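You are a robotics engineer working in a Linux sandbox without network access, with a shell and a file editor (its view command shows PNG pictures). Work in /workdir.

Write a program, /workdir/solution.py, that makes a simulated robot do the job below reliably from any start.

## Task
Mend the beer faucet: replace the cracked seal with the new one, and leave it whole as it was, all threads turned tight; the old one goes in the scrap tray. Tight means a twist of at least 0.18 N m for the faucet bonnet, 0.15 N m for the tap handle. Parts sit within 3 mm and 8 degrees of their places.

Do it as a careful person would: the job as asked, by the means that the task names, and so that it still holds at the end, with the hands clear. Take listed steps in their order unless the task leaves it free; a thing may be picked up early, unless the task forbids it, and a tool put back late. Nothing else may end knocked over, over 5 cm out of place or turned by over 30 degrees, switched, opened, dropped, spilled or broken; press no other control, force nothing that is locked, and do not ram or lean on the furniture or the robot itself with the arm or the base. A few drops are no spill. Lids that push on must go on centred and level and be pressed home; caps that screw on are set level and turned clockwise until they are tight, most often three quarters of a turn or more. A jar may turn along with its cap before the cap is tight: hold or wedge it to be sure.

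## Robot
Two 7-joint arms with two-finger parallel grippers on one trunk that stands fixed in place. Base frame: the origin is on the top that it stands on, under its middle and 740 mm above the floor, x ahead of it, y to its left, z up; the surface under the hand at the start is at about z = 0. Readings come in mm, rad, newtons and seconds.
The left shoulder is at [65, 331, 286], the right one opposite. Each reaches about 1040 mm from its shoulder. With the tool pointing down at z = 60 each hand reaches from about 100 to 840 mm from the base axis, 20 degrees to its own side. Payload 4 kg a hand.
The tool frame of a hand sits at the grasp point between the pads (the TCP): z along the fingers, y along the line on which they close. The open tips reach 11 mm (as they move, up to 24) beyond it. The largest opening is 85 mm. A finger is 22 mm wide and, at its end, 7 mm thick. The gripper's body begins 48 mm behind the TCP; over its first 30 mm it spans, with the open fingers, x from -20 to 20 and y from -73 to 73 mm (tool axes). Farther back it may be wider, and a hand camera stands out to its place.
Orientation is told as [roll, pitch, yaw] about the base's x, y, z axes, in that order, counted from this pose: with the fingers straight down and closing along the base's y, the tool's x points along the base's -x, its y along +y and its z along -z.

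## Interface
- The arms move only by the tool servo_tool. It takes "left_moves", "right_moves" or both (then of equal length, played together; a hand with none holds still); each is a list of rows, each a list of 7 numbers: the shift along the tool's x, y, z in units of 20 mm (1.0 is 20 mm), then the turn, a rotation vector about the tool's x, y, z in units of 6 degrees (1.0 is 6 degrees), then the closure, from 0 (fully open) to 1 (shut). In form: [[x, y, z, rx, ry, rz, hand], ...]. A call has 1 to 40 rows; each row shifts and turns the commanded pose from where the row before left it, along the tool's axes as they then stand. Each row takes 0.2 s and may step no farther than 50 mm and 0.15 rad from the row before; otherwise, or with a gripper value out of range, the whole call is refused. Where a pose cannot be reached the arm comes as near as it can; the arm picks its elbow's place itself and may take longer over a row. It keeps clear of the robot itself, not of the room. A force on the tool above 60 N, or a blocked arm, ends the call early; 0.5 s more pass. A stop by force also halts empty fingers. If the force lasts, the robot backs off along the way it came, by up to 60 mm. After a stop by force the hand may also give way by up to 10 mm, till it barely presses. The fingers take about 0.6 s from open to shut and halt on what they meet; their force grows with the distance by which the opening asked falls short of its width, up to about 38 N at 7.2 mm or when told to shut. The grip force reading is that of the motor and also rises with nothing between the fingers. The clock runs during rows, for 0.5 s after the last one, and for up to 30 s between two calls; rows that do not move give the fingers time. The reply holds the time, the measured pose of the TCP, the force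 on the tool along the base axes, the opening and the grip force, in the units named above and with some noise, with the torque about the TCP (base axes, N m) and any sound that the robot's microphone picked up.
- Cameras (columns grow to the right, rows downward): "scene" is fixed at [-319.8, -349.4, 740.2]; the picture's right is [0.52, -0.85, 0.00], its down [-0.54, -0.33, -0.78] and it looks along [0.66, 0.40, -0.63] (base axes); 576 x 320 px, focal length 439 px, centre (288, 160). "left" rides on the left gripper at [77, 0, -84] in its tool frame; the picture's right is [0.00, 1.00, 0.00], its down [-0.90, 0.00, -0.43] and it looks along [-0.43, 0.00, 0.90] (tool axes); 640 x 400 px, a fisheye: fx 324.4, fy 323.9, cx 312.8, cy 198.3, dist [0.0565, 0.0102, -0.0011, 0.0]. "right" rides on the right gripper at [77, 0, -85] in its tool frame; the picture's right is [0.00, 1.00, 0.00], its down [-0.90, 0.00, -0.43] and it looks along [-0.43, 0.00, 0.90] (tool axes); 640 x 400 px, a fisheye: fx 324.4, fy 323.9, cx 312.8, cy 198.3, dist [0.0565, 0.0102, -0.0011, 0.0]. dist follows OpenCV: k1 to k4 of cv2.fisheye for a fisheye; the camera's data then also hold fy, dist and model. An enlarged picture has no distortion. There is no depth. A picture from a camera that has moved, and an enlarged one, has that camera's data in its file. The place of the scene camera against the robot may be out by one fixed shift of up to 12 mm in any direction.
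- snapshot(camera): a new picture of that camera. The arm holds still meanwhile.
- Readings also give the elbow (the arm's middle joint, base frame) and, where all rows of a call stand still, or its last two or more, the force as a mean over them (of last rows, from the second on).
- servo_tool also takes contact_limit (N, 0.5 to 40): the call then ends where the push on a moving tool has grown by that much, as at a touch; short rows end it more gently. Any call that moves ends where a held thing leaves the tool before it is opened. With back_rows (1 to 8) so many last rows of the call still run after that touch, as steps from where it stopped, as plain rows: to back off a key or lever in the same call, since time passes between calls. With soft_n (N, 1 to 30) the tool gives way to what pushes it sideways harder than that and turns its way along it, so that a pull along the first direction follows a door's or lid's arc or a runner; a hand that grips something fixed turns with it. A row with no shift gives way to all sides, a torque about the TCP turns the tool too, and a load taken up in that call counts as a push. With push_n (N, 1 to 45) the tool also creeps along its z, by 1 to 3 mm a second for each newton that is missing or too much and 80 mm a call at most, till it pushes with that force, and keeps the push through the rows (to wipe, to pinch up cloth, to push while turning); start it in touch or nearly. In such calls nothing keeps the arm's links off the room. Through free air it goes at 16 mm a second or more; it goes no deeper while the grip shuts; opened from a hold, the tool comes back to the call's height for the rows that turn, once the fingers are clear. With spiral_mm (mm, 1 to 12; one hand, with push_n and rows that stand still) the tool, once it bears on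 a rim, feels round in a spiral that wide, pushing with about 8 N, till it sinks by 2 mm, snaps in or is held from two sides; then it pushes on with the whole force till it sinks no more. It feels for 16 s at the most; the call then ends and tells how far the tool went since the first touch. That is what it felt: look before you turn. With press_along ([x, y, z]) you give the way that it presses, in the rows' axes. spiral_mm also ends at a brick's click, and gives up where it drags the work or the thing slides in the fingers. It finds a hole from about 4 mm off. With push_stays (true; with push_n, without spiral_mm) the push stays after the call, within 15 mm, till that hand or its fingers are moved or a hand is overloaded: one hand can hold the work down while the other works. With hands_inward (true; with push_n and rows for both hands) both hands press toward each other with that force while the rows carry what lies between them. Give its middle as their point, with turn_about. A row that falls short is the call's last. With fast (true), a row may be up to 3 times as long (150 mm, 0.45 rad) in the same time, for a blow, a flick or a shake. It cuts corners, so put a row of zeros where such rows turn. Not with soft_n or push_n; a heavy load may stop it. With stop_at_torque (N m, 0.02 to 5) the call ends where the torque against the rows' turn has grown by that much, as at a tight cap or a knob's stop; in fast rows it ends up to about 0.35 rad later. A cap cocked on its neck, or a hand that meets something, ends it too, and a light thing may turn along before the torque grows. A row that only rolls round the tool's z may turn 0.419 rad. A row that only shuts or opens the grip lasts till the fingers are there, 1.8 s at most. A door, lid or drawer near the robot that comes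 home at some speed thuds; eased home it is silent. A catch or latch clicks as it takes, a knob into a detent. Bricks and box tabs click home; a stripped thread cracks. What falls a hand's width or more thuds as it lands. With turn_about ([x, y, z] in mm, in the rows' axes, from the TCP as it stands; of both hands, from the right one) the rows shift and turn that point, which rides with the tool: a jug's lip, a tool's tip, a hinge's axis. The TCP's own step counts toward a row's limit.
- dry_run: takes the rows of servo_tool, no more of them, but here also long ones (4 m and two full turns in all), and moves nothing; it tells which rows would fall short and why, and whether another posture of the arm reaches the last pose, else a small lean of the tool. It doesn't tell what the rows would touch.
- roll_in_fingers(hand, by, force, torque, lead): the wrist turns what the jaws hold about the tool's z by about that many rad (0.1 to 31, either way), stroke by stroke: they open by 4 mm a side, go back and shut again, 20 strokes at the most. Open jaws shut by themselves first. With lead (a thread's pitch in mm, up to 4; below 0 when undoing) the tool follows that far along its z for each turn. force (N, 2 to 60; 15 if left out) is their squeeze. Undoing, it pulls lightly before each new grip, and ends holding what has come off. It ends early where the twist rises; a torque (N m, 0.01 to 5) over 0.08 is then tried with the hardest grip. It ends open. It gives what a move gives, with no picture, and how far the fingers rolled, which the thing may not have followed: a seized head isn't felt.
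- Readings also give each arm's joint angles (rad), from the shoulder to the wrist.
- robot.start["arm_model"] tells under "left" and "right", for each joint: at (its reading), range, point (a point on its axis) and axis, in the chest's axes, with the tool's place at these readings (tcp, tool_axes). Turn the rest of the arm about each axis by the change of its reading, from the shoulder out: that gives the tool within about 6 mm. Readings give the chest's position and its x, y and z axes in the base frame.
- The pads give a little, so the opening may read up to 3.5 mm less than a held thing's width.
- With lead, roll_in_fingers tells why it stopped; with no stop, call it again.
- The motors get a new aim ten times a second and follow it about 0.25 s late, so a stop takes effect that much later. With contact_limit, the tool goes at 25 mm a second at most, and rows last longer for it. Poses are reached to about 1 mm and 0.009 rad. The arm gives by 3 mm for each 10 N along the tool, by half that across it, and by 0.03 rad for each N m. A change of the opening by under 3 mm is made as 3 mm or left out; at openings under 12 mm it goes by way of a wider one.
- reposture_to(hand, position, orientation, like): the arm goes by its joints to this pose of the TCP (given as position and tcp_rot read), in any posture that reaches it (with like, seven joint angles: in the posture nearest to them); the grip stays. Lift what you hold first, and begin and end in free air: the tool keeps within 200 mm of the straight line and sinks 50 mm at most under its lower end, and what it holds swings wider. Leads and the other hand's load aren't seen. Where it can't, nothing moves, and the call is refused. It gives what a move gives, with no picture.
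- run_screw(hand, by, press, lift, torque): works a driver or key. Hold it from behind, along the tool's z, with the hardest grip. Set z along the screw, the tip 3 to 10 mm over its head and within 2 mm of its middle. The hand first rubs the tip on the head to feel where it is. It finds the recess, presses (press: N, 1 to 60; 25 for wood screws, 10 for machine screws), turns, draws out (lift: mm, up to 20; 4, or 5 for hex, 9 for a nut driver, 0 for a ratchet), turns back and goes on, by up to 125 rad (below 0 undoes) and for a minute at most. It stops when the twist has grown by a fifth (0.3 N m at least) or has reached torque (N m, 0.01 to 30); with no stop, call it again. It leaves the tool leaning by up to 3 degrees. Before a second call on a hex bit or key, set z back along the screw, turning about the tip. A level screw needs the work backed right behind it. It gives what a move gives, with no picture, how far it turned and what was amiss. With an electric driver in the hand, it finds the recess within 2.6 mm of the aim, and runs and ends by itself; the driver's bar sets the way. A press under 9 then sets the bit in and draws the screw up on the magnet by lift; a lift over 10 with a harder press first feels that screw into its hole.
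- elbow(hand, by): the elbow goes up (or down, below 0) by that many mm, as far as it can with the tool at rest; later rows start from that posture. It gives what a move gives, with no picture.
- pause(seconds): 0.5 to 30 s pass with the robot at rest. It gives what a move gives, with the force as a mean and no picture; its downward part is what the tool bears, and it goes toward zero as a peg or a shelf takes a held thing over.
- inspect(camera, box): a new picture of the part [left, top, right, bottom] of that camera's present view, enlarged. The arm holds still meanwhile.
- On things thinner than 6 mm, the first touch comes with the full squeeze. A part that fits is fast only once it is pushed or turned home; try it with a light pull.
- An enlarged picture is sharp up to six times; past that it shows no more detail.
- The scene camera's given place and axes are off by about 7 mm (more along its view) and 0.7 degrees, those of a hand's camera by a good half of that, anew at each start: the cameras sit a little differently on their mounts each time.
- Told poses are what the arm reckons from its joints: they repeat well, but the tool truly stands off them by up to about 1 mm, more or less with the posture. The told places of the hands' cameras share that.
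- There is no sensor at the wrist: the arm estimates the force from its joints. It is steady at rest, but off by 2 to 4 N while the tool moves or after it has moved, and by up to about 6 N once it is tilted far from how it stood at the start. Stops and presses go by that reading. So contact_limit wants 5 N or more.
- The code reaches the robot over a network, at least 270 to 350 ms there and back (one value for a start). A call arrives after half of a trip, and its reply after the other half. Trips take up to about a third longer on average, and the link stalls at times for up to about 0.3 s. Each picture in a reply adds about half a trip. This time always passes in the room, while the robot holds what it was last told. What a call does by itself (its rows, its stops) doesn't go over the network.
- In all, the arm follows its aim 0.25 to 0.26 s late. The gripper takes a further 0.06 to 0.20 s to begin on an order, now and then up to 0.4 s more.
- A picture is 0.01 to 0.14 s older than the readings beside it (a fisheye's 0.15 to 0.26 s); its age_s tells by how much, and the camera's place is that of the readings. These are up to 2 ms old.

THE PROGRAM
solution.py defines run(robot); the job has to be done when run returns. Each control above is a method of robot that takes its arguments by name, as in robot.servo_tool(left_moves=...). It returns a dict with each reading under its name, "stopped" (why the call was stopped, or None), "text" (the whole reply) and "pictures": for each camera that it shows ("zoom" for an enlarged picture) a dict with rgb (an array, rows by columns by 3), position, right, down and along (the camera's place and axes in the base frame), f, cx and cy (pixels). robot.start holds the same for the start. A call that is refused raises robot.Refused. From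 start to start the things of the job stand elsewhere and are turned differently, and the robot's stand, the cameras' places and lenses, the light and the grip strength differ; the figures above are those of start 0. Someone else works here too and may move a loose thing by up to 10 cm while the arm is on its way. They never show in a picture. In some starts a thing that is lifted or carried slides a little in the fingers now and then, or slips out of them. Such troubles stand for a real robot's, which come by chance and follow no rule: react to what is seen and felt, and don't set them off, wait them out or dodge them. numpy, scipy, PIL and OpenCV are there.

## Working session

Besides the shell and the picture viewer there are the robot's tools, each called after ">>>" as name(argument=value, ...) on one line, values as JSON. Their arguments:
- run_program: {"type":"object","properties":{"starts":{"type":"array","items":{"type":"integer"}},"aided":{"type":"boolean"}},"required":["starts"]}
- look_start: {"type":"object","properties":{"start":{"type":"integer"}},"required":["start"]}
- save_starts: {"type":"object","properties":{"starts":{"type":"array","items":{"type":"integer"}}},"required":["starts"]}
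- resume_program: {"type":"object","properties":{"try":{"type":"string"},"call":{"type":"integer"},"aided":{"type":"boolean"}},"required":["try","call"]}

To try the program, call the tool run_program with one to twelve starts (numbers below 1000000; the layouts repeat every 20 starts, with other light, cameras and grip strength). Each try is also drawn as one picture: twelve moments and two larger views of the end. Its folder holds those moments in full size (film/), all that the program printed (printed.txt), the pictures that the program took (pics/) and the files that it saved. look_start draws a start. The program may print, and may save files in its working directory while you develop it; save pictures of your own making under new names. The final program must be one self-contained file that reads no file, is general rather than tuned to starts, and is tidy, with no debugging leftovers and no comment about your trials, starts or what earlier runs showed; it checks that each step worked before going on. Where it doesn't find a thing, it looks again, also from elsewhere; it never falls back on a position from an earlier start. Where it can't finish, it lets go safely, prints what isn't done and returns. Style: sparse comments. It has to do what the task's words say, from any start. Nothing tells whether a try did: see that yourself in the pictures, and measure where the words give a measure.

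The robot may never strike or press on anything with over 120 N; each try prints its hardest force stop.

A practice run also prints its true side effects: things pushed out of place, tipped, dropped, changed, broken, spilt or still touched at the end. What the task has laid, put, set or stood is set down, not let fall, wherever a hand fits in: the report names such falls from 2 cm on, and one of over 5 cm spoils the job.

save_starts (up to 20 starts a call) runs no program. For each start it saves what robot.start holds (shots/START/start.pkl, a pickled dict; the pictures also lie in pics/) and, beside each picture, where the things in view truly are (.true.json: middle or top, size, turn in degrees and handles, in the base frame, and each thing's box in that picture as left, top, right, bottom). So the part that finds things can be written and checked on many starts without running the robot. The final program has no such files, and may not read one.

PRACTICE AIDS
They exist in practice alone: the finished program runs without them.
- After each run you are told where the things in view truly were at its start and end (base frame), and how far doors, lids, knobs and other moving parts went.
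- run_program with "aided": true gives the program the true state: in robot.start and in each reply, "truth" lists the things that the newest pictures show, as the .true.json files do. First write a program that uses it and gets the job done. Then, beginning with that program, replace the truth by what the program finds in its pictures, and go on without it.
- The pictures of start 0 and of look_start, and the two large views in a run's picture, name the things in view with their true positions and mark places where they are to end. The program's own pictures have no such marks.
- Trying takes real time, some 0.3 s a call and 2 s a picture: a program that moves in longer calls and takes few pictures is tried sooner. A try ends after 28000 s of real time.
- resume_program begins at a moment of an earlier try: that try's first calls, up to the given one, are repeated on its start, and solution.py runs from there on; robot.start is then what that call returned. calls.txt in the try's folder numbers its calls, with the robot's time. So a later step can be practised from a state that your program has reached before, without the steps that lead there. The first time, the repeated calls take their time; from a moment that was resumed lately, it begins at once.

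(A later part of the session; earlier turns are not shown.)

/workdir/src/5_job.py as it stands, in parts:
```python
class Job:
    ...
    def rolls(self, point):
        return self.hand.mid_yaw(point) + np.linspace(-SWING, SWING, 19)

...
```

>>> run_program(starts=[206,207,208,209,210,211,212,213,214,215])

```text
start 206: the program ran to its end; ended at 646 s after 277 calls; force stops 0; side effects: none; picture: runs/036_start206/film.png
truly, at the start (base frame, mm): new seal middle [180.0, -85.0, 5.0], turned -71.0 degrees; brass ferrule middle [223.0, 40.0, 96.0], turned -90.0 degrees; faucet bonnet middle [223.0, 40.0, 77.0], turned -90.0 degrees; tap handle middle [223.0, 40.0, 136.0], turned -90.0 degrees; scrap top [280.0, 192.0, 4.0], turned -77.0 degrees; faucet leaflet middle [502.0, -33.0, 133.0], turned -81.0 degrees; peg block middle [270.0, -150.0, 12.0], turned -90.0 degrees; scrap tray middle [280.0, 192.0, 11.0], turned -77.0 degrees
truly, at the end (base frame, mm): new seal middle [223.0, 41.0, 73.0], turned -98.0 degrees; brass ferrule middle [223.0, 41.0, 96.0], turned 133.0 degrees; faucet bonnet middle [223.0, 40.0, 77.0], turned -115.0 degrees; tap handle middle [223.0, 40.0, 136.0], turned -111.0 degrees; cracked seal middle [282.0, 190.0, 9.0], turned -134.0 degrees; scrap top [280.0, 192.0, 4.0], turned -77.0 degrees; mosaic sample middle [449.0, 640.0, 77.0], turned -90.0 degrees; square black tile middle [305.0, 455.0, 6.0], turned -90.0 degrees
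The faucet is mended.

start 207: the program ran to its end; ended at 649 s after 276 calls; force stops 0; side effects: none; picture: runs/036_start207/film.png
truly, at the start (base frame, mm): new seal middle [307.0, -84.0, 5.0], turned -76.0 degrees; brass ferrule middle [340.0, 77.0, 96.0], turned -180.0 degrees; faucet bonnet middle [340.0, 77.0, 77.0], turned -180.0 degrees; tap handle middle [340.0, 77.0, 136.0], turned -180.0 degrees; scrap top [428.0, 190.0, 4.0], turned -167.0 degrees; scrap tray middle [428.0, 190.0, 11.0], turned -167.0 degrees; faucet leaflet middle [477.0, -242.0, 133.0], turned 175.0 degrees; short white tile middle [625.0, 105.0, 6.0], turned -90.0 degrees; long brown tile middle [655.0, -28.0, 6.0], turned -180.0 degrees; short black tile middle [670.0, 30.0, 6.0], turned -180.0 degrees
truly, at the end (base frame, mm): new seal middle [340.0, 78.0, 73.0], turned -82.0 degrees; brass ferrule middle [340.0, 76.0, 96.0], turned 51.0 degrees; faucet bonnet middle [340.0, 77.0, 77.0], turned 163.0 degrees; tap handle middle [340.0, 77.0, 136.0], turned -174.0 degrees; cracked seal middle [429.0, 189.0, 9.0], turned -139.0 degrees; scrap top [428.0, 190.0, 4.0], turned -167.0 degrees; wiring chart middle [370.0, -506.0, 133.0], turned 0.0 degrees
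The faucet is mended.

start 208: the program ran to its end; ended at 741 s after 333 calls; force stops 0; side effects: none; picture: runs/036_start208/film.png
truly, at the start (base frame, mm): new seal middle [43.0, -111.0, 5.0], turned 61.0 degrees; brass ferrule middle [173.0, -10.0, 96.0], turned -90.0 degrees; faucet bonnet middle [173.0, -10.0, 77.0], turned -90.0 degrees; tap handle middle [173.0, -10.0, 136.0], turned -90.0 degrees; scrap top [209.0, 174.0, 4.0], turned -102.0 degrees; faucet leaflet middle [484.0, -82.0, 133.0], turned -88.0 degrees; scrap tray middle [209.0, 174.0, 11.0], turned -102.0 degrees; peg block middle [220.0, -200.0, 12.0], turned -90.0 degrees; long brown tile middle [278.0, 305.0, 6.0], turned -90.0 degrees
truly, at the end (base frame, mm): new seal middle [172.0, -11.0, 73.0], turned 95.0 degrees; friction ring middle [173.0, -11.0, 82.0], turned -94.0 degrees; faucet bonnet middle [173.0, -10.0, 77.0], turned -111.0 degrees; tap handle middle [173.0, -10.0, 136.0], turned -95.0 degrees; cracked seal middle [201.0, 174.0, 9.0], turned 96.0 degrees; scrap top [209.0, 174.0, 4.0], turned -102.0 degrees; mosaic sample middle [399.0, 590.0, 77.0], turned -90.0 degrees
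Trying again: the cracked seal left the fingers.
Trying again: the cracked seal has turned in the fingers.
Trying again: the cracked seal has turned in the fingers.
The faucet is mended.

start 209: the program ran to its end; ended at 656 s after 275 calls; force stops 0; side effects: none; picture: runs/036_start209/film.png
truly, at the start (base frame, mm): new seal middle [253.0, -86.0, 5.0], turned 114.0 degrees; brass ferrule middle [223.0, 40.0, 96.0], turned -90.0 degrees; faucet bonnet middle [223.0, 40.0, 77.0], turned -90.0 degrees; tap handle middle [223.0, 40.0, 136.0], turned -90.0 degrees; scrap top [123.0, 86.0, 4.0], turned -112.0 degrees; faucet leaflet middle [521.0, 23.0, 133.0], turned -91.0 degrees; peg block middle [270.0, -150.0, 12.0], turned -90.0 degrees; long brown tile middle [328.0, 355.0, 6.0], turned -90.0 degrees; short black tile middle [270.0, 370.0, 6.0], turned -90.0 degrees; short white tile middle [195.0, 325.0, 6.0], turned 0.0 degrees; square black tile middle [305.0, 455.0, 6.0], turned -90.0 degrees; small teal tile middle [190.0, 384.0, 6.0], turned -90.0 degrees; large cream tile middle [205.0, 455.0, 6.0], turned 0.0 degrees
truly, at the end (base frame, mm): new seal middle [223.0, 40.0, 73.0], turned 98.0 degrees; brass ferrule middle [222.0, 40.0, 96.0], turned 134.0 degrees; faucet bonnet middle [223.0, 40.0, 77.0], turned -128.0 degrees; tap handle middle [223.0, 40.0, 136.0], turned -115.0 degrees; cracked seal middle [123.0, 86.0, 9.0], turned 0.0 degrees; scrap top [123.0, 86.0, 4.0], turned -112.0 degrees; mosaic sample middle [449.0, 640.0, 77.0], turned -90.0 degrees; square black tile middle [305.0, 455.0, 6.0], turned -90.0 degrees
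The faucet is mended.

start 210: the program ran to its end; ended at 659 s after 275 calls; force stops 0; side effects: none; picture: runs/036_start210/film.png
truly, at the start (base frame, mm): new seal middle [328.0, 16.0, 5.0], turned -10.0 degrees; brass ferrule middle [223.0, 40.0, 96.0], turned -90.0 degrees; faucet bonnet middle [223.0, 40.0, 77.0], turned -90.0 degrees; tap handle middle [223.0, 40.0, 136.0], turned -90.0 degrees; scrap top [283.0, 171.0, 4.0], turned -108.0 degrees; faucet leaflet middle [530.0, 103.0, 133.0], turned -92.0 degrees; long brown tile middle [328.0, 355.0, 6.0], turned -90.0 degrees; scrap tray middle [283.0, 171.0, 11.0], turned -108.0 degrees; short black tile middle [270.0, 370.0, 6.0], turned -90.0 degrees; peg block middle [270.0, -150.0, 12.0], turned -90.0 degrees; square black tile middle [305.0, 455.0, 6.0], turned -90.0 degrees
truly, at the end (base frame, mm): new seal middle [223.0, 41.0, 73.0], turned 63.0 degrees; brass ferrule middle [223.0, 41.0, 96.0], turned 133.0 degrees; faucet bonnet middle [223.0, 40.0, 77.0], turned -111.0 degrees; tap handle middle [223.0, 40.0, 136.0], turned -109.0 degrees; cracked seal middle [282.0, 169.0, 9.0], turned -165.0 degrees; scrap top [283.0, 171.0, 4.0], turned -108.0 degrees; mosaic sample middle [449.0, 640.0, 77.0], turned -90.0 degrees; square black tile middle [305.0, 455.0, 6.0], turned -90.0 degrees
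The faucet is mended.

start 211: the program ran to its end; ended at 672 s after 279 calls; force stops 0; side effects: none; picture: runs/036_start211/film.png
truly, at the start (base frame, mm): new seal middle [93.0, 73.0, 5.0], turned -112.0 degrees; brass ferrule middle [223.0, 40.0, 96.0], turned -90.0 degrees; faucet bonnet middle [223.0, 40.0, 77.0], turned -90.0 degrees; tap handle middle [223.0, 40.0, 136.0], turned -90.0 degrees; scrap top [249.0, 215.0, 4.0], turned -95.0 degrees; faucet leaflet middle [554.0, 49.0, 133.0], turned -84.0 degrees; mosaic sample middle [449.0, 640.0, 77.0], turned -90.0 degrees; long brown tile middle [328.0, 355.0, 6.0], turned -90.0 degrees; square black tile middle [305.0, 455.0, 6.0], turned -90.0 degrees; short black tile middle [270.0, 370.0, 6.0], turned -90.0 degrees; large cream tile middle [205.0, 455.0, 6.0], turned 0.0 degrees; peg block middle [270.0, -150.0, 12.0], turned -90.0 degrees
truly, at the end (base frame, mm): new seal middle [224.0, 40.0, 73.0], turned -117.0 degrees; brass ferrule middle [223.0, 40.0, 96.0], turned 132.0 degrees; faucet bonnet middle [223.0, 40.0, 77.0], turned -125.0 degrees; tap handle middle [223.0, 40.0, 136.0], turned -104.0 degrees; cracked seal middle [250.0, 213.0, 9.0], turned -161.0 degrees; scrap top [249.0, 216.0, 4.0], turned -95.0 degrees; mosaic sample middle [449.0, 640.0, 77.0], turned -90.0 degrees; square black tile middle [305.0, 455.0, 6.0], turned -90.0 degrees
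The faucet is mended.

start 212: the program ran to its end; ended at 647 s after 276 calls; force stops 0; side effects: none; picture: runs/036_start212/film.png
truly, at the start (base frame, mm): new seal middle [177.0, 66.0, 5.0], turned -51.0 degrees; brass ferrule middle [173.0, -10.0, 96.0], turned -90.0 degrees; faucet bonnet middle [173.0, -10.0, 77.0], turned -90.0 degrees; tap handle middle [173.0, -10.0, 136.0], turned -90.0 degrees; scrap top [218.0, 163.0, 4.0], turned -84.0 degrees; faucet leaflet middle [468.0, 102.0, 133.0], turned -81.0 degrees; long brown tile middle [278.0, 305.0, 6.0], turned -90.0 degrees; short black tile middle [220.0, 320.0, 6.0], turned -90.0 degrees; square black tile middle [255.0, 405.0, 6.0], turned -90.0 degrees; scrap tray middle [218.0, 163.0, 11.0], turned -84.0 degrees; peg block middle [220.0, -200.0, 12.0], turned -90.0 degrees; short white tile middle [145.0, 275.0, 6.0], turned 0.0 degrees; small teal tile middle [140.0, 334.0, 6.0], turned -90.0 degrees
truly, at the end (base frame, mm): new seal middle [173.0, -10.0, 73.0], turned -70.0 degrees; brass ferrule middle [173.0, -10.0, 96.0], turned 78.0 degrees; faucet bonnet middle [173.0, -10.0, 77.0], turned -108.0 degrees; tap handle middle [173.0, -10.0, 136.0], turned -102.0 degrees; cracked seal middle [217.0, 161.0, 9.0], turned -146.0 degrees; scrap top [218.0, 163.0, 4.0], turned -84.0 degrees; mosaic sample middle [399.0, 590.0, 77.0], turned -90.0 degrees
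The faucet is mended.

start 213: the program ran to its end; ended at 651 s after 275 calls; force stops 0; side effects: none; picture: runs/036_start213/film.png
truly, at the start (base frame, mm): new seal middle [209.0, -57.0, 5.0], turned 42.0 degrees; brass ferrule middle [340.0, 77.0, 96.0], turned 180.0 degrees; faucet bonnet middle [340.0, 77.0, 77.0], turned 180.0 degrees; tap handle middle [340.0, 77.0, 136.0], turned -180.0 degrees; scrap top [464.0, -17.0, 4.0], turned -178.0 degrees; faucet leaflet middle [380.0, -199.0, 133.0], turned 179.0 degrees
truly, at the end (base frame, mm): new seal middle [340.0, 77.0, 73.0], turned -40.0 degrees; brass ferrule middle [340.0, 78.0, 96.0], turned 51.0 degrees; faucet bonnet middle [340.0, 77.0, 77.0], turned 164.0 degrees; tap handle middle [340.0, 77.0, 136.0], turned 156.0 degrees; cracked seal middle [463.0, -13.0, 9.0], turned -153.0 degrees; scrap top [464.0, -17.0, 4.0], turned -178.0 degrees; wiring chart middle [370.0, -506.0, 133.0], turned 0.0 degrees
The faucet is mended.

start 214: the program ran to its end; ended at 681 s after 293 calls; force stops 0; side effects: none; picture: runs/036_start214/film.png
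truly, at the start (base frame, mm): new seal middle [77.0, -41.0, 5.0], turned 69.0 degrees; brass ferrule middle [223.0, 40.0, 96.0], turned -90.0 degrees; faucet bonnet middle [223.0, 40.0, 77.0], turned -90.0 degrees; tap handle middle [223.0, 40.0, 136.0], turned -90.0 degrees; scrap top [121.0, 144.0, 4.0], turned -51.0 degrees; faucet leaflet middle [516.0, -52.0, 133.0], turned -93.0 degrees; peg block middle [270.0, -150.0, 12.0], turned -90.0 degrees; long brown tile middle [328.0, 355.0, 6.0], turned -90.0 degrees; short black tile middle [270.0, 370.0, 6.0], turned -90.0 degrees; short white tile middle [195.0, 325.0, 6.0], turned 0.0 degrees; square black tile middle [305.0, 455.0, 6.0], turned -90.0 degrees; small teal tile middle [190.0, 384.0, 6.0], turned -90.0 degrees
truly, at the end (base frame, mm): new seal middle [223.0, 41.0, 73.0], turned 137.0 degrees; brass ferrule middle [223.0, 40.0, 96.0], turned 134.0 degrees; faucet bonnet middle [223.0, 40.0, 77.0], turned -115.0 degrees; tap handle middle [223.0, 40.0, 136.0], turned -109.0 degrees; cracked seal middle [123.0, 144.0, 9.0], turned -120.0 degrees; scrap top [121.0, 144.0, 4.0], turned -51.0 degrees; mosaic sample middle [449.0, 640.0, 77.0], turned -90.0 degrees; square black tile middle [305.0, 455.0, 6.0], turned -90.0 degrees
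Trying again: the new seal had to be gripped anew.
The faucet is mended.

start 215: the program ran to its end; ended at 636 s after 275 calls; force stops 0; side effects: none; picture: runs/036_start215/film.png
truly, at the start (base frame, mm): new seal middle [335.0, 227.0, 5.0], turned -66.0 degrees; faucet bonnet middle [340.0, 77.0, 77.0], turned -180.0 degrees; tap handle middle [340.0, 77.0, 136.0], turned -180.0 degrees; scrap top [470.0, -13.0, 4.0], turned -164.0 degrees; faucet leaflet middle [369.0, -230.0, 133.0], turned 168.0 degrees
truly, at the end (base frame, mm): new seal middle [340.0, 77.0, 73.0], turned -75.0 degrees; brass ferrule middle [341.0, 77.0, 96.0], turned 50.0 degrees; faucet bonnet middle [340.0, 77.0, 77.0], turned 161.0 degrees; tap handle middle [340.0, 77.0, 136.0], turned -178.0 degrees; cracked seal middle [468.0, -11.0, 9.0], turned -137.0 degrees; scrap top [470.0, -13.0, 4.0], turned -164.0 degrees; wiring chart middle [370.0, -506.0, 133.0], turned 0.0 degrees
The faucet is mended.
```

```bash
cd /workdir; ls runs/036_start208/pics | tail -4; cat > dev/ends.py <<'E'
import sys,glob,cv2,numpy as np,re
cols=[]
for r in sorted(glob.glob(f'runs/{sys.argv[1]}_start*')):
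    calls=[l.split() for l in open(r+'/calls.txt')]
    pics=sorted(glob.glob(r+'/pics/*.png'),key=lambda f:int(re.search(r'/(\d+)_',f[len(r):]).group(1)))
    pics=[p for p in pics if 'zoom' in p]
    shots=[i for i,c in enumerate(calls) if c[3]=='inspect']; rolls=[i for i,c in enumerate(calls) if c[3]=='roll_in_fingers']
    assert len(pics)==len(shots),(r,len(pics),len(shots))
    before=[k for k,i in enumerate(shots) if i<rolls[0]][-1]; after=[k for k,i in enumerate(shots) if i>rolls[-1]][0]
    col=[cv2.resize(cv2.imread(pics[k]),(190,190),interpolation=cv2.INTER_AREA) for k in (before,after,-1)]
    cv2.putText(col[0],r.split('start')[1],(3,16),0,0.6,(0,255,255),2); cols.append(np.vstack(col))
cv2.imwrite('/tmp/ends.png',np.hstack(cols))
E
python3 dev/ends.py 036
```

```text
377_zoom.json
377_zoom.png
379_zoom.json
379_zoom.png
```

View /tmp/ends.png

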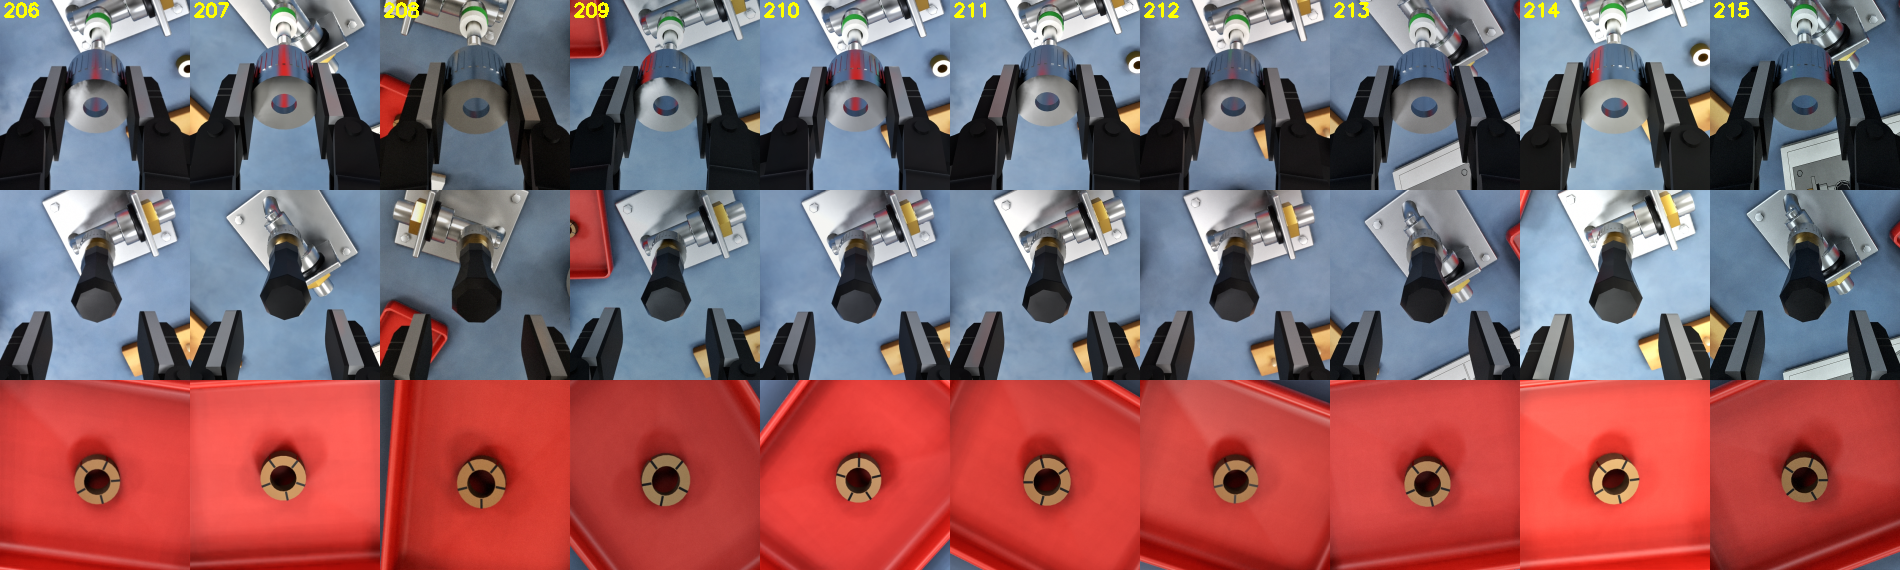

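>>> run_program(starts=[216,217,218,219,220,221,222,223,224,225])

```text
start 216: the program ran to its end; ended at 703 s after 303 calls; force stops 0; side effects: none; picture: runs/037_start216/film.png
truly, at the start (base frame, mm): new seal middle [34.0, 83.0, 5.0], turned -132.0 degrees; brass ferrule middle [173.0, -10.0, 96.0], turned -90.0 degrees; faucet bonnet middle [173.0, -10.0, 77.0], turned -90.0 degrees; tap handle middle [173.0, -10.0, 136.0], turned -90.0 degrees; scrap top [275.0, 146.0, 4.0], turned -110.0 degrees; faucet leaflet middle [485.0, -2.0, 133.0], turned -87.0 degrees; mosaic sample middle [399.0, 590.0, 77.0], turned -90.0 degrees; long brown tile middle [278.0, 305.0, 6.0], turned -90.0 degrees; square black tile middle [255.0, 405.0, 6.0], turned -90.0 degrees; short black tile middle [220.0, 320.0, 6.0], turned -90.0 degrees
truly, at the end (base frame, mm): new seal middle [174.0, -9.0, 73.0], turned -130.0 degrees; brass ferrule middle [172.0, -10.0, 96.0], turned 138.0 degrees; faucet bonnet middle [173.0, -10.0, 77.0], turned -109.0 degrees; tap handle middle [173.0, -10.0, 136.0], turned -104.0 degrees; cracked seal middle [274.0, 145.0, 9.0], turned 177.0 degrees; scrap top [275.0, 146.0, 4.0], turned -110.0 degrees; mosaic sample middle [399.0, 590.0, 77.0], turned -90.0 degrees
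Trying again: the new seal had to be gripped anew.
The faucet is mended.

start 217: the program ran to its end; ended at 678 s after 277 calls; force stops 0; side effects: none; picture: runs/037_start217/film.png
truly, at the start (base frame, mm): new seal middle [147.0, -78.0, 5.0], turned 73.0 degrees; brass ferrule middle [173.0, -10.0, 96.0], turned -90.0 degrees; faucet bonnet middle [173.0, -10.0, 77.0], turned -90.0 degrees; tap handle middle [173.0, -10.0, 136.0], turned -90.0 degrees; scrap top [131.0, 117.0, 4.0], turned -96.0 degrees; faucet leaflet middle [482.0, -30.0, 133.0], turned -88.0 degrees; peg block middle [220.0, -200.0, 12.0], turned -90.0 degrees; long brown tile middle [278.0, 305.0, 6.0], turned -90.0 degrees; short black tile middle [220.0, 320.0, 6.0], turned -90.0 degrees; scrap tray middle [131.0, 117.0, 11.0], turned -96.0 degrees
truly, at the end (base frame, mm): faucet bonnet middle [173.0, -10.0, 77.0], turned -110.0 degrees; tap handle middle [173.0, -10.0, 136.0], turned -108.0 degrees; cracked seal middle [132.0, 116.0, 9.0], turned -34.0 degrees; scrap top [131.0, 117.0, 4.0], turned -96.0 degrees; mosaic sample middle [399.0, 590.0, 77.0], turned -90.0 degrees
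The faucet is mended.

start 218: the program ran to its end; ended at 766 s after 324 calls; force stops 0; side effects: none; picture: runs/037_start218/film.png
truly, at the start (base frame, mm): new seal middle [337.0, 11.0, 5.0], turned 96.0 degrees; brass ferrule middle [223.0, 40.0, 96.0], turned -90.0 degrees; faucet bonnet middle [223.0, 40.0, 77.0], turned -90.0 degrees; tap handle middle [223.0, 40.0, 136.0], turned -90.0 degrees; scrap top [92.0, 125.0, 4.0], turned 72.0 degrees; faucet leaflet middle [488.0, 65.0, 133.0], turned -93.0 degrees; peg block middle [270.0, -150.0, 12.0], turned -90.0 degrees; long brown tile middle [328.0, 355.0, 6.0], turned -90.0 degrees; short black tile middle [270.0, 370.0, 6.0], turned -90.0 degrees; square black tile middle [305.0, 455.0, 6.0], turned -90.0 degrees; short white tile middle [195.0, 325.0, 6.0], turned 0.0 degrees; small teal tile middle [190.0, 384.0, 6.0], turned -90.0 degrees; mosaic sample middle [449.0, 640.0, 77.0], turned -90.0 degrees; large cream tile middle [205.0, 455.0, 6.0], turned 0.0 degrees
truly, at the end (base frame, mm): new seal middle [224.0, 40.0, 73.0], turned 38.0 degrees; brass ferrule middle [224.0, 40.0, 96.0], turned 140.0 degrees; faucet bonnet middle [223.0, 40.0, 77.0], turned -113.0 degrees; tap handle middle [223.0, 40.0, 136.0], turned -111.0 degrees; cracked seal middle [95.0, 124.0, 9.0], turned 98.0 degrees; scrap top [92.0, 125.0, 4.0], turned 72.0 degrees; mosaic sample middle [449.0, 640.0, 77.0], turned -90.0 degrees; square black tile middle [305.0, 455.0, 6.0], turned -90.0 degrees
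Trying again: the friction ring left the fingers.
Trying again: the cracked seal left the fingers.
The faucet is mended.

start 219: the program ran to its end; ended at 730 s after 303 calls; force stops 0; side effects: none; picture: runs/037_start219/film.png
truly, at the start (base frame, mm): new seal middle [347.0, -53.0, 5.0], turned -162.0 degrees; brass ferrule middle [223.0, 40.0, 96.0], turned -90.0 degrees; faucet bonnet middle [223.0, 40.0, 77.0], turned -90.0 degrees; tap handle middle [223.0, 40.0, 136.0], turned -90.0 degrees; scrap top [210.0, 213.0, 4.0], turned -121.0 degrees; faucet leaflet middle [518.0, 5.0, 133.0], turned -91.0 degrees; long brown tile middle [328.0, 355.0, 6.0], turned -90.0 degrees; short black tile middle [270.0, 370.0, 6.0], turned -90.0 degrees; scrap tray middle [210.0, 213.0, 11.0], turned -121.0 degrees; short white tile middle [195.0, 325.0, 6.0], turned 0.0 degrees; square black tile middle [305.0, 455.0, 6.0], turned -90.0 degrees; small teal tile middle [190.0, 384.0, 6.0], turned -90.0 degrees; peg block middle [270.0, -150.0, 12.0], turned -90.0 degrees
truly, at the end (base frame, mm): new seal middle [222.0, 41.0, 73.0], turned -139.0 degrees; brass ferrule middle [223.0, 40.0, 96.0], turned 132.0 degrees; faucet bonnet middle [223.0, 40.0, 77.0], turned -125.0 degrees; tap handle middle [223.0, 40.0, 136.0], turned -107.0 degrees; cracked seal middle [211.0, 211.0, 9.0], turned -8.0 degrees; scrap top [211.0, 213.0, 4.0], turned -121.0 degrees; mosaic sample middle [449.0, 640.0, 77.0], turned -90.0 degrees; square black tile middle [305.0, 455.0, 6.0], turned -90.0 degrees
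Trying again: the new seal is not as it was last seen.
The faucet is mended.

start 220: the program ran to its end; ended at 737 s after 303 calls; force stops 0; side effects: none; picture: runs/037_start220/film.png
truly, at the start (base frame, mm): new seal middle [149.0, -122.0, 5.0], turned 135.0 degrees; brass ferrule middle [223.0, 40.0, 96.0], turned -90.0 degrees; faucet bonnet middle [223.0, 40.0, 77.0], turned -90.0 degrees; tap handle middle [223.0, 40.0, 136.0], turned -90.0 degrees; scrap top [294.0, 171.0, 4.0], turned -88.0 degrees; peg block middle [270.0, -150.0, 12.0], turned -90.0 degrees; faucet leaflet middle [518.0, 111.0, 133.0], turned -99.0 degrees; scrap tray middle [294.0, 171.0, 11.0], turned -88.0 degrees; long brown tile middle [328.0, 355.0, 6.0], turned -90.0 degrees; short white tile middle [195.0, 325.0, 6.0], turned 0.0 degrees; short black tile middle [270.0, 370.0, 6.0], turned -90.0 degrees
truly, at the end (base frame, mm): new seal middle [223.0, 39.0, 73.0], turned 107.0 degrees; friction ring middle [222.0, 41.0, 82.0], turned 33.0 degrees; brass ferrule middle [223.0, 41.0, 96.0], turned 142.0 degrees; faucet bonnet middle [223.0, 40.0, 77.0], turned -109.0 degrees; tap handle middle [223.0, 40.0, 136.0], turned -98.0 degrees; cracked seal middle [295.0, 168.0, 9.0], turned -29.0 degrees; scrap top [294.0, 171.0, 4.0], turned -88.0 degrees; mosaic sample middle [449.0, 640.0, 77.0], turned -90.0 degrees; square black tile middle [305.0, 455.0, 6.0], turned -90.0 degrees
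Trying again: the friction ring is not as it was last seen.
The faucet is mended.

start 221: the program ran to its end; ended at 821 s after 391 calls; force stops 0; side effects: none; picture: runs/037_start221/film.png
truly, at the start (base frame, mm): new seal middle [231.0, -106.0, 5.0], turned 13.0 degrees; brass ferrule middle [173.0, -10.0, 96.0], turned -90.0 degrees; faucet bonnet middle [173.0, -10.0, 77.0], turned -90.0 degrees; tap handle middle [173.0, -10.0, 136.0], turned -90.0 degrees; scrap top [116.0, 172.0, 4.0], turned -91.0 degrees; faucet leaflet middle [504.0, 54.0, 133.0], turned -86.0 degrees; peg block middle [220.0, -200.0, 12.0], turned -90.0 degrees; long brown tile middle [278.0, 305.0, 6.0], turned -90.0 degrees; short black tile middle [220.0, 320.0, 6.0], turned -90.0 degrees; scrap tray middle [116.0, 172.0, 11.0], turned -91.0 degrees; short white tile middle [145.0, 275.0, 6.0], turned 0.0 degrees
truly, at the end (base frame, mm): new seal middle [174.0, -10.0, 73.0], turned 4.0 degrees; brass ferrule middle [173.0, -9.0, 96.0], turned -28.0 degrees; faucet bonnet middle [173.0, -10.0, 77.0], turned -111.0 degrees; tap handle middle [173.0, -10.0, 136.0], turned -102.0 degrees; cracked seal middle [121.0, 170.0, 9.0], turned -150.0 degrees; scrap top [116.0, 172.0, 4.0], turned -91.0 degrees; mosaic sample middle [399.0, 590.0, 77.0], turned -90.0 degrees
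Trying again: the ferrule left the fingers.
Trying again: the ferrule has turned in the fingers.
Trying again: the ferrule has turned in the fingers.
Trying again: the ferrule had to be gripped anew.
The faucet is mended.

start 222: the program ran to its end; ended at 704 s after 307 calls; force stops 0; side effects: none; picture: runs/037_start222/film.png
truly, at the start (base frame, mm): new seal middle [403.0, 67.0, 5.0], turned 86.0 degrees; brass ferrule middle [340.0, 77.0, 96.0], turned 180.0 degrees; faucet bonnet middle [340.0, 77.0, 77.0], turned 180.0 degrees; tap handle middle [340.0, 77.0, 136.0], turned -180.0 degrees; scrap top [506.0, 88.0, 4.0], turned -153.0 degrees; faucet leaflet middle [424.0, -208.0, 133.0], turned -172.0 degrees; scrap tray middle [506.0, 88.0, 11.0], turned -153.0 degrees
truly, at the end (base frame, mm): new seal middle [340.0, 77.0, 73.0], turned 72.0 degrees; friction ring middle [341.0, 77.0, 82.0], turned 177.0 degrees; brass ferrule middle [341.0, 77.0, 96.0], turned 51.0 degrees; faucet bonnet middle [340.0, 77.0, 77.0], turned 157.0 degrees; tap handle middle [340.0, 77.0, 136.0], turned -172.0 degrees; cracked seal middle [505.0, 83.0, 9.0], turned 164.0 degrees; scrap top [506.0, 88.0, 4.0], turned -153.0 degrees; wiring chart middle [370.0, -506.0, 133.0], turned 0.0 degrees
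Trying again: the new seal had to be gripped anew.
The faucet is mended.

start 223: the program ran to its end; ended at 657 s after 275 calls; force stops 0; side effects: none; picture: runs/037_start223/film.png
truly, at the start (base frame, mm): new seal middle [71.0, -187.0, 5.0], turned -29.0 degrees; brass ferrule middle [223.0, -160.0, 96.0], turned -90.0 degrees; faucet bonnet middle [223.0, -160.0, 77.0], turned -90.0 degrees; tap handle middle [223.0, -160.0, 136.0], turned -90.0 degrees; scrap top [157.0, -5.0, 4.0], turned -94.0 degrees; faucet leaflet middle [555.0, -183.0, 133.0], turned -89.0 degrees
truly, at the end (base frame, mm): new seal middle [222.0, -160.0, 73.0], turned -142.0 degrees; friction ring middle [223.0, -161.0, 82.0], turned -94.0 degrees; brass ferrule middle [222.0, -159.0, 96.0], turned 130.0 degrees; faucet bonnet middle [223.0, -160.0, 77.0], turned -108.0 degrees; tap handle middle [223.0, -160.0, 136.0], turned -109.0 degrees; cracked seal middle [155.0, -10.0, 9.0], turned -21.0 degrees; scrap top [157.0, -5.0, 4.0], turned -94.0 degrees; mosaic sample middle [449.0, 440.0, 77.0], turned -90.0 degrees
The faucet is mended.

start 224: the program ran to its end; ended at 659 s after 278 calls; force stops 0; side effects: none; picture: runs/037_start224/film.png
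truly, at the start (base frame, mm): new seal middle [51.0, -183.0, 5.0], turned 143.0 degrees; brass ferrule middle [223.0, -160.0, 96.0], turned -90.0 degrees; faucet bonnet middle [223.0, -160.0, 77.0], turned -90.0 degrees; tap handle middle [223.0, -160.0, 136.0], turned -90.0 degrees; scrap top [130.0, -41.0, 4.0], turned -65.0 degrees; faucet leaflet middle [517.0, -121.0, 133.0], turned -94.0 degrees; peg block middle [270.0, -350.0, 12.0], turned -90.0 degrees; long brown tile middle [328.0, 155.0, 6.0], turned -90.0 degrees
truly, at the end (base frame, mm): friction ring middle [223.0, -160.0, 82.0], turned -96.0 degrees; brass ferrule middle [223.0, -161.0, 96.0], turned 132.0 degrees; faucet bonnet middle [223.0, -160.0, 77.0], turned -114.0 degrees; tap handle middle [223.0, -160.0, 136.0], turned -115.0 degrees; cracked seal middle [133.0, -42.0, 9.0], turned 5.0 degrees; scrap top [130.0, -41.0, 4.0], turned -65.0 degrees; mosaic sample middle [449.0, 440.0, 77.0], turned -90.0 degrees; laying grid middle [235.0, 440.0, 8.0], turned -90.0 degrees
The faucet is mended.

start 225: the program ran to its end; ended at 666 s after 309 calls; force stops 0; side effects: none; picture: runs/037_start225/film.png
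truly, at the start (base frame, mm): new seal middle [14.0, -157.0, 5.0], turned 169.0 degrees; brass ferrule middle [223.0, -160.0, 96.0], turned -90.0 degrees; faucet bonnet middle [223.0, -160.0, 77.0], turned -90.0 degrees; tap handle middle [223.0, -160.0, 136.0], turned -90.0 degrees; scrap top [116.0, -54.0, 4.0], turned -100.0 degrees; faucet leaflet middle [535.0, -113.0, 133.0], turned -101.0 degrees; long brown tile middle [328.0, 155.0, 6.0], turned -90.0 degrees; wiring chart middle [806.0, -130.0, 133.0], turned 90.0 degrees; peg block middle [270.0, -350.0, 12.0], turned -90.0 degrees; short black tile middle [270.0, 170.0, 6.0], turned -90.0 degrees
truly, at the end (base frame, mm): new seal middle [223.0, -161.0, 73.0], turned -169.0 degrees; friction ring middle [222.0, -160.0, 82.0], turned -95.0 degrees; brass ferrule middle [222.0, -160.0, 96.0], turned 130.0 degrees; faucet bonnet middle [223.0, -160.0, 77.0], turned 69.0 degrees; tap handle middle [223.0, -160.0, 136.0], turned -114.0 degrees; cracked seal middle [119.0, -55.0, 9.0], turned -42.0 degrees; scrap top [116.0, -54.0, 4.0], turned -100.0 degrees; mosaic sample middle [449.0, 440.0, 77.0], turned -90.0 degrees
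The faucet is mended.
```

```bash
cd /workdir; python3 dev/ends.py 037; for r in runs/036* runs/037*; do echo -n "${r#*start}:$(grep -c roll_in $r/calls.txt) "; done; echo; cmp solution.py runs/037_start225/solution.py && cmp solution.py runs/036_start206/solution.py && echo same-file; cat runs/036*/printed.txt runs/037*/printed.txt | sort | uniq -c
```

```text
206:2 207:2 208:2 209:2 210:2 211:3 212:2 213:2 214:2 215:2 216:2 217:2 218:2 219:2 220:2 221:2 222:4 223:2 224:2 225:2 
same-file
     20 The faucet is mended.
      2 Trying again: the cracked seal has turned in the fingers.
      2 Trying again: the cracked seal left the fingers.
      1 Trying again: the ferrule had to be gripped anew.
      2 Trying again: the ferrule has turned in the fingers.
      1 Trying again: the ferrule left the fingers.
      1 Trying again: the friction ring is not as it was last seen.
      1 Trying again: the friction ring left the fingers.
      3 Trying again: the new seal had to be gripped anew.
      1 Trying again: the new seal is not as it was last seen.
```

View /tmp/ends.png

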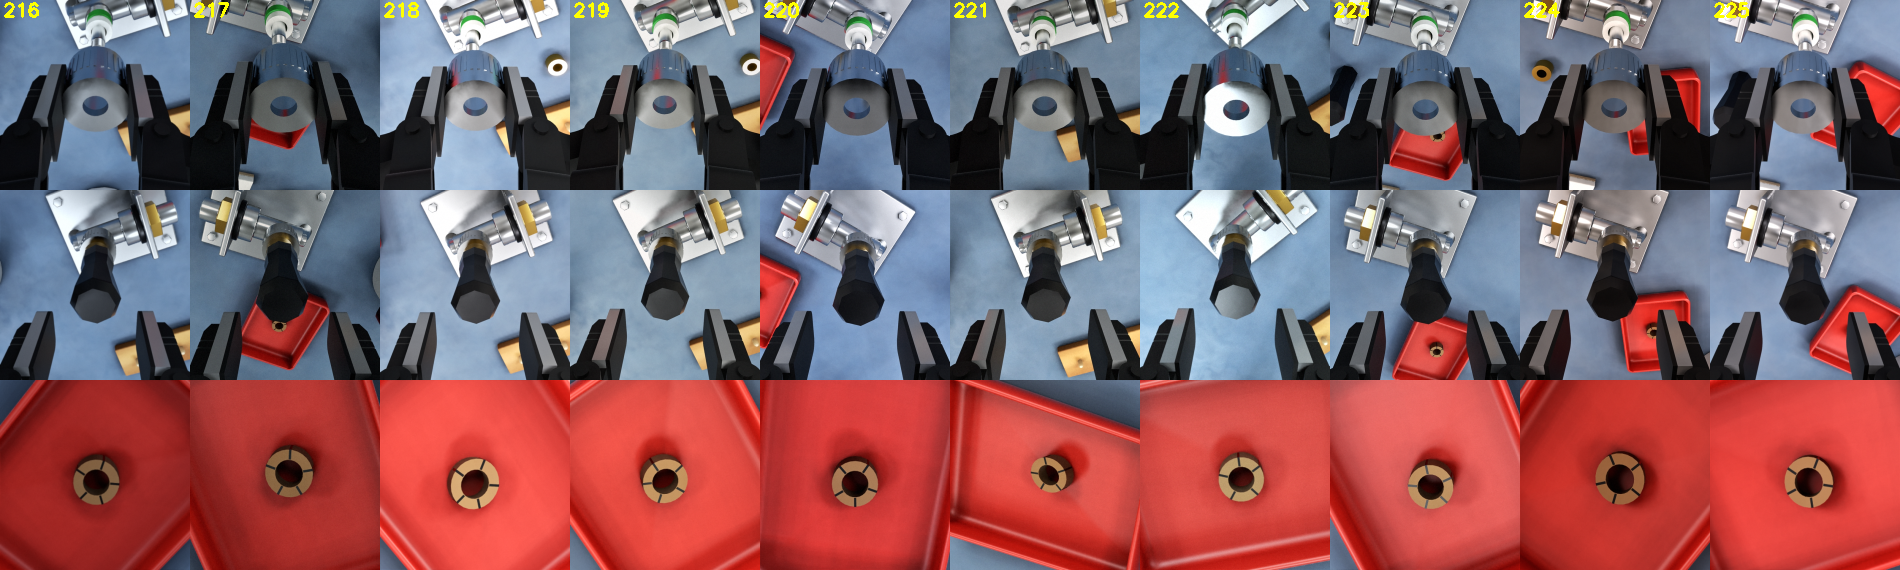

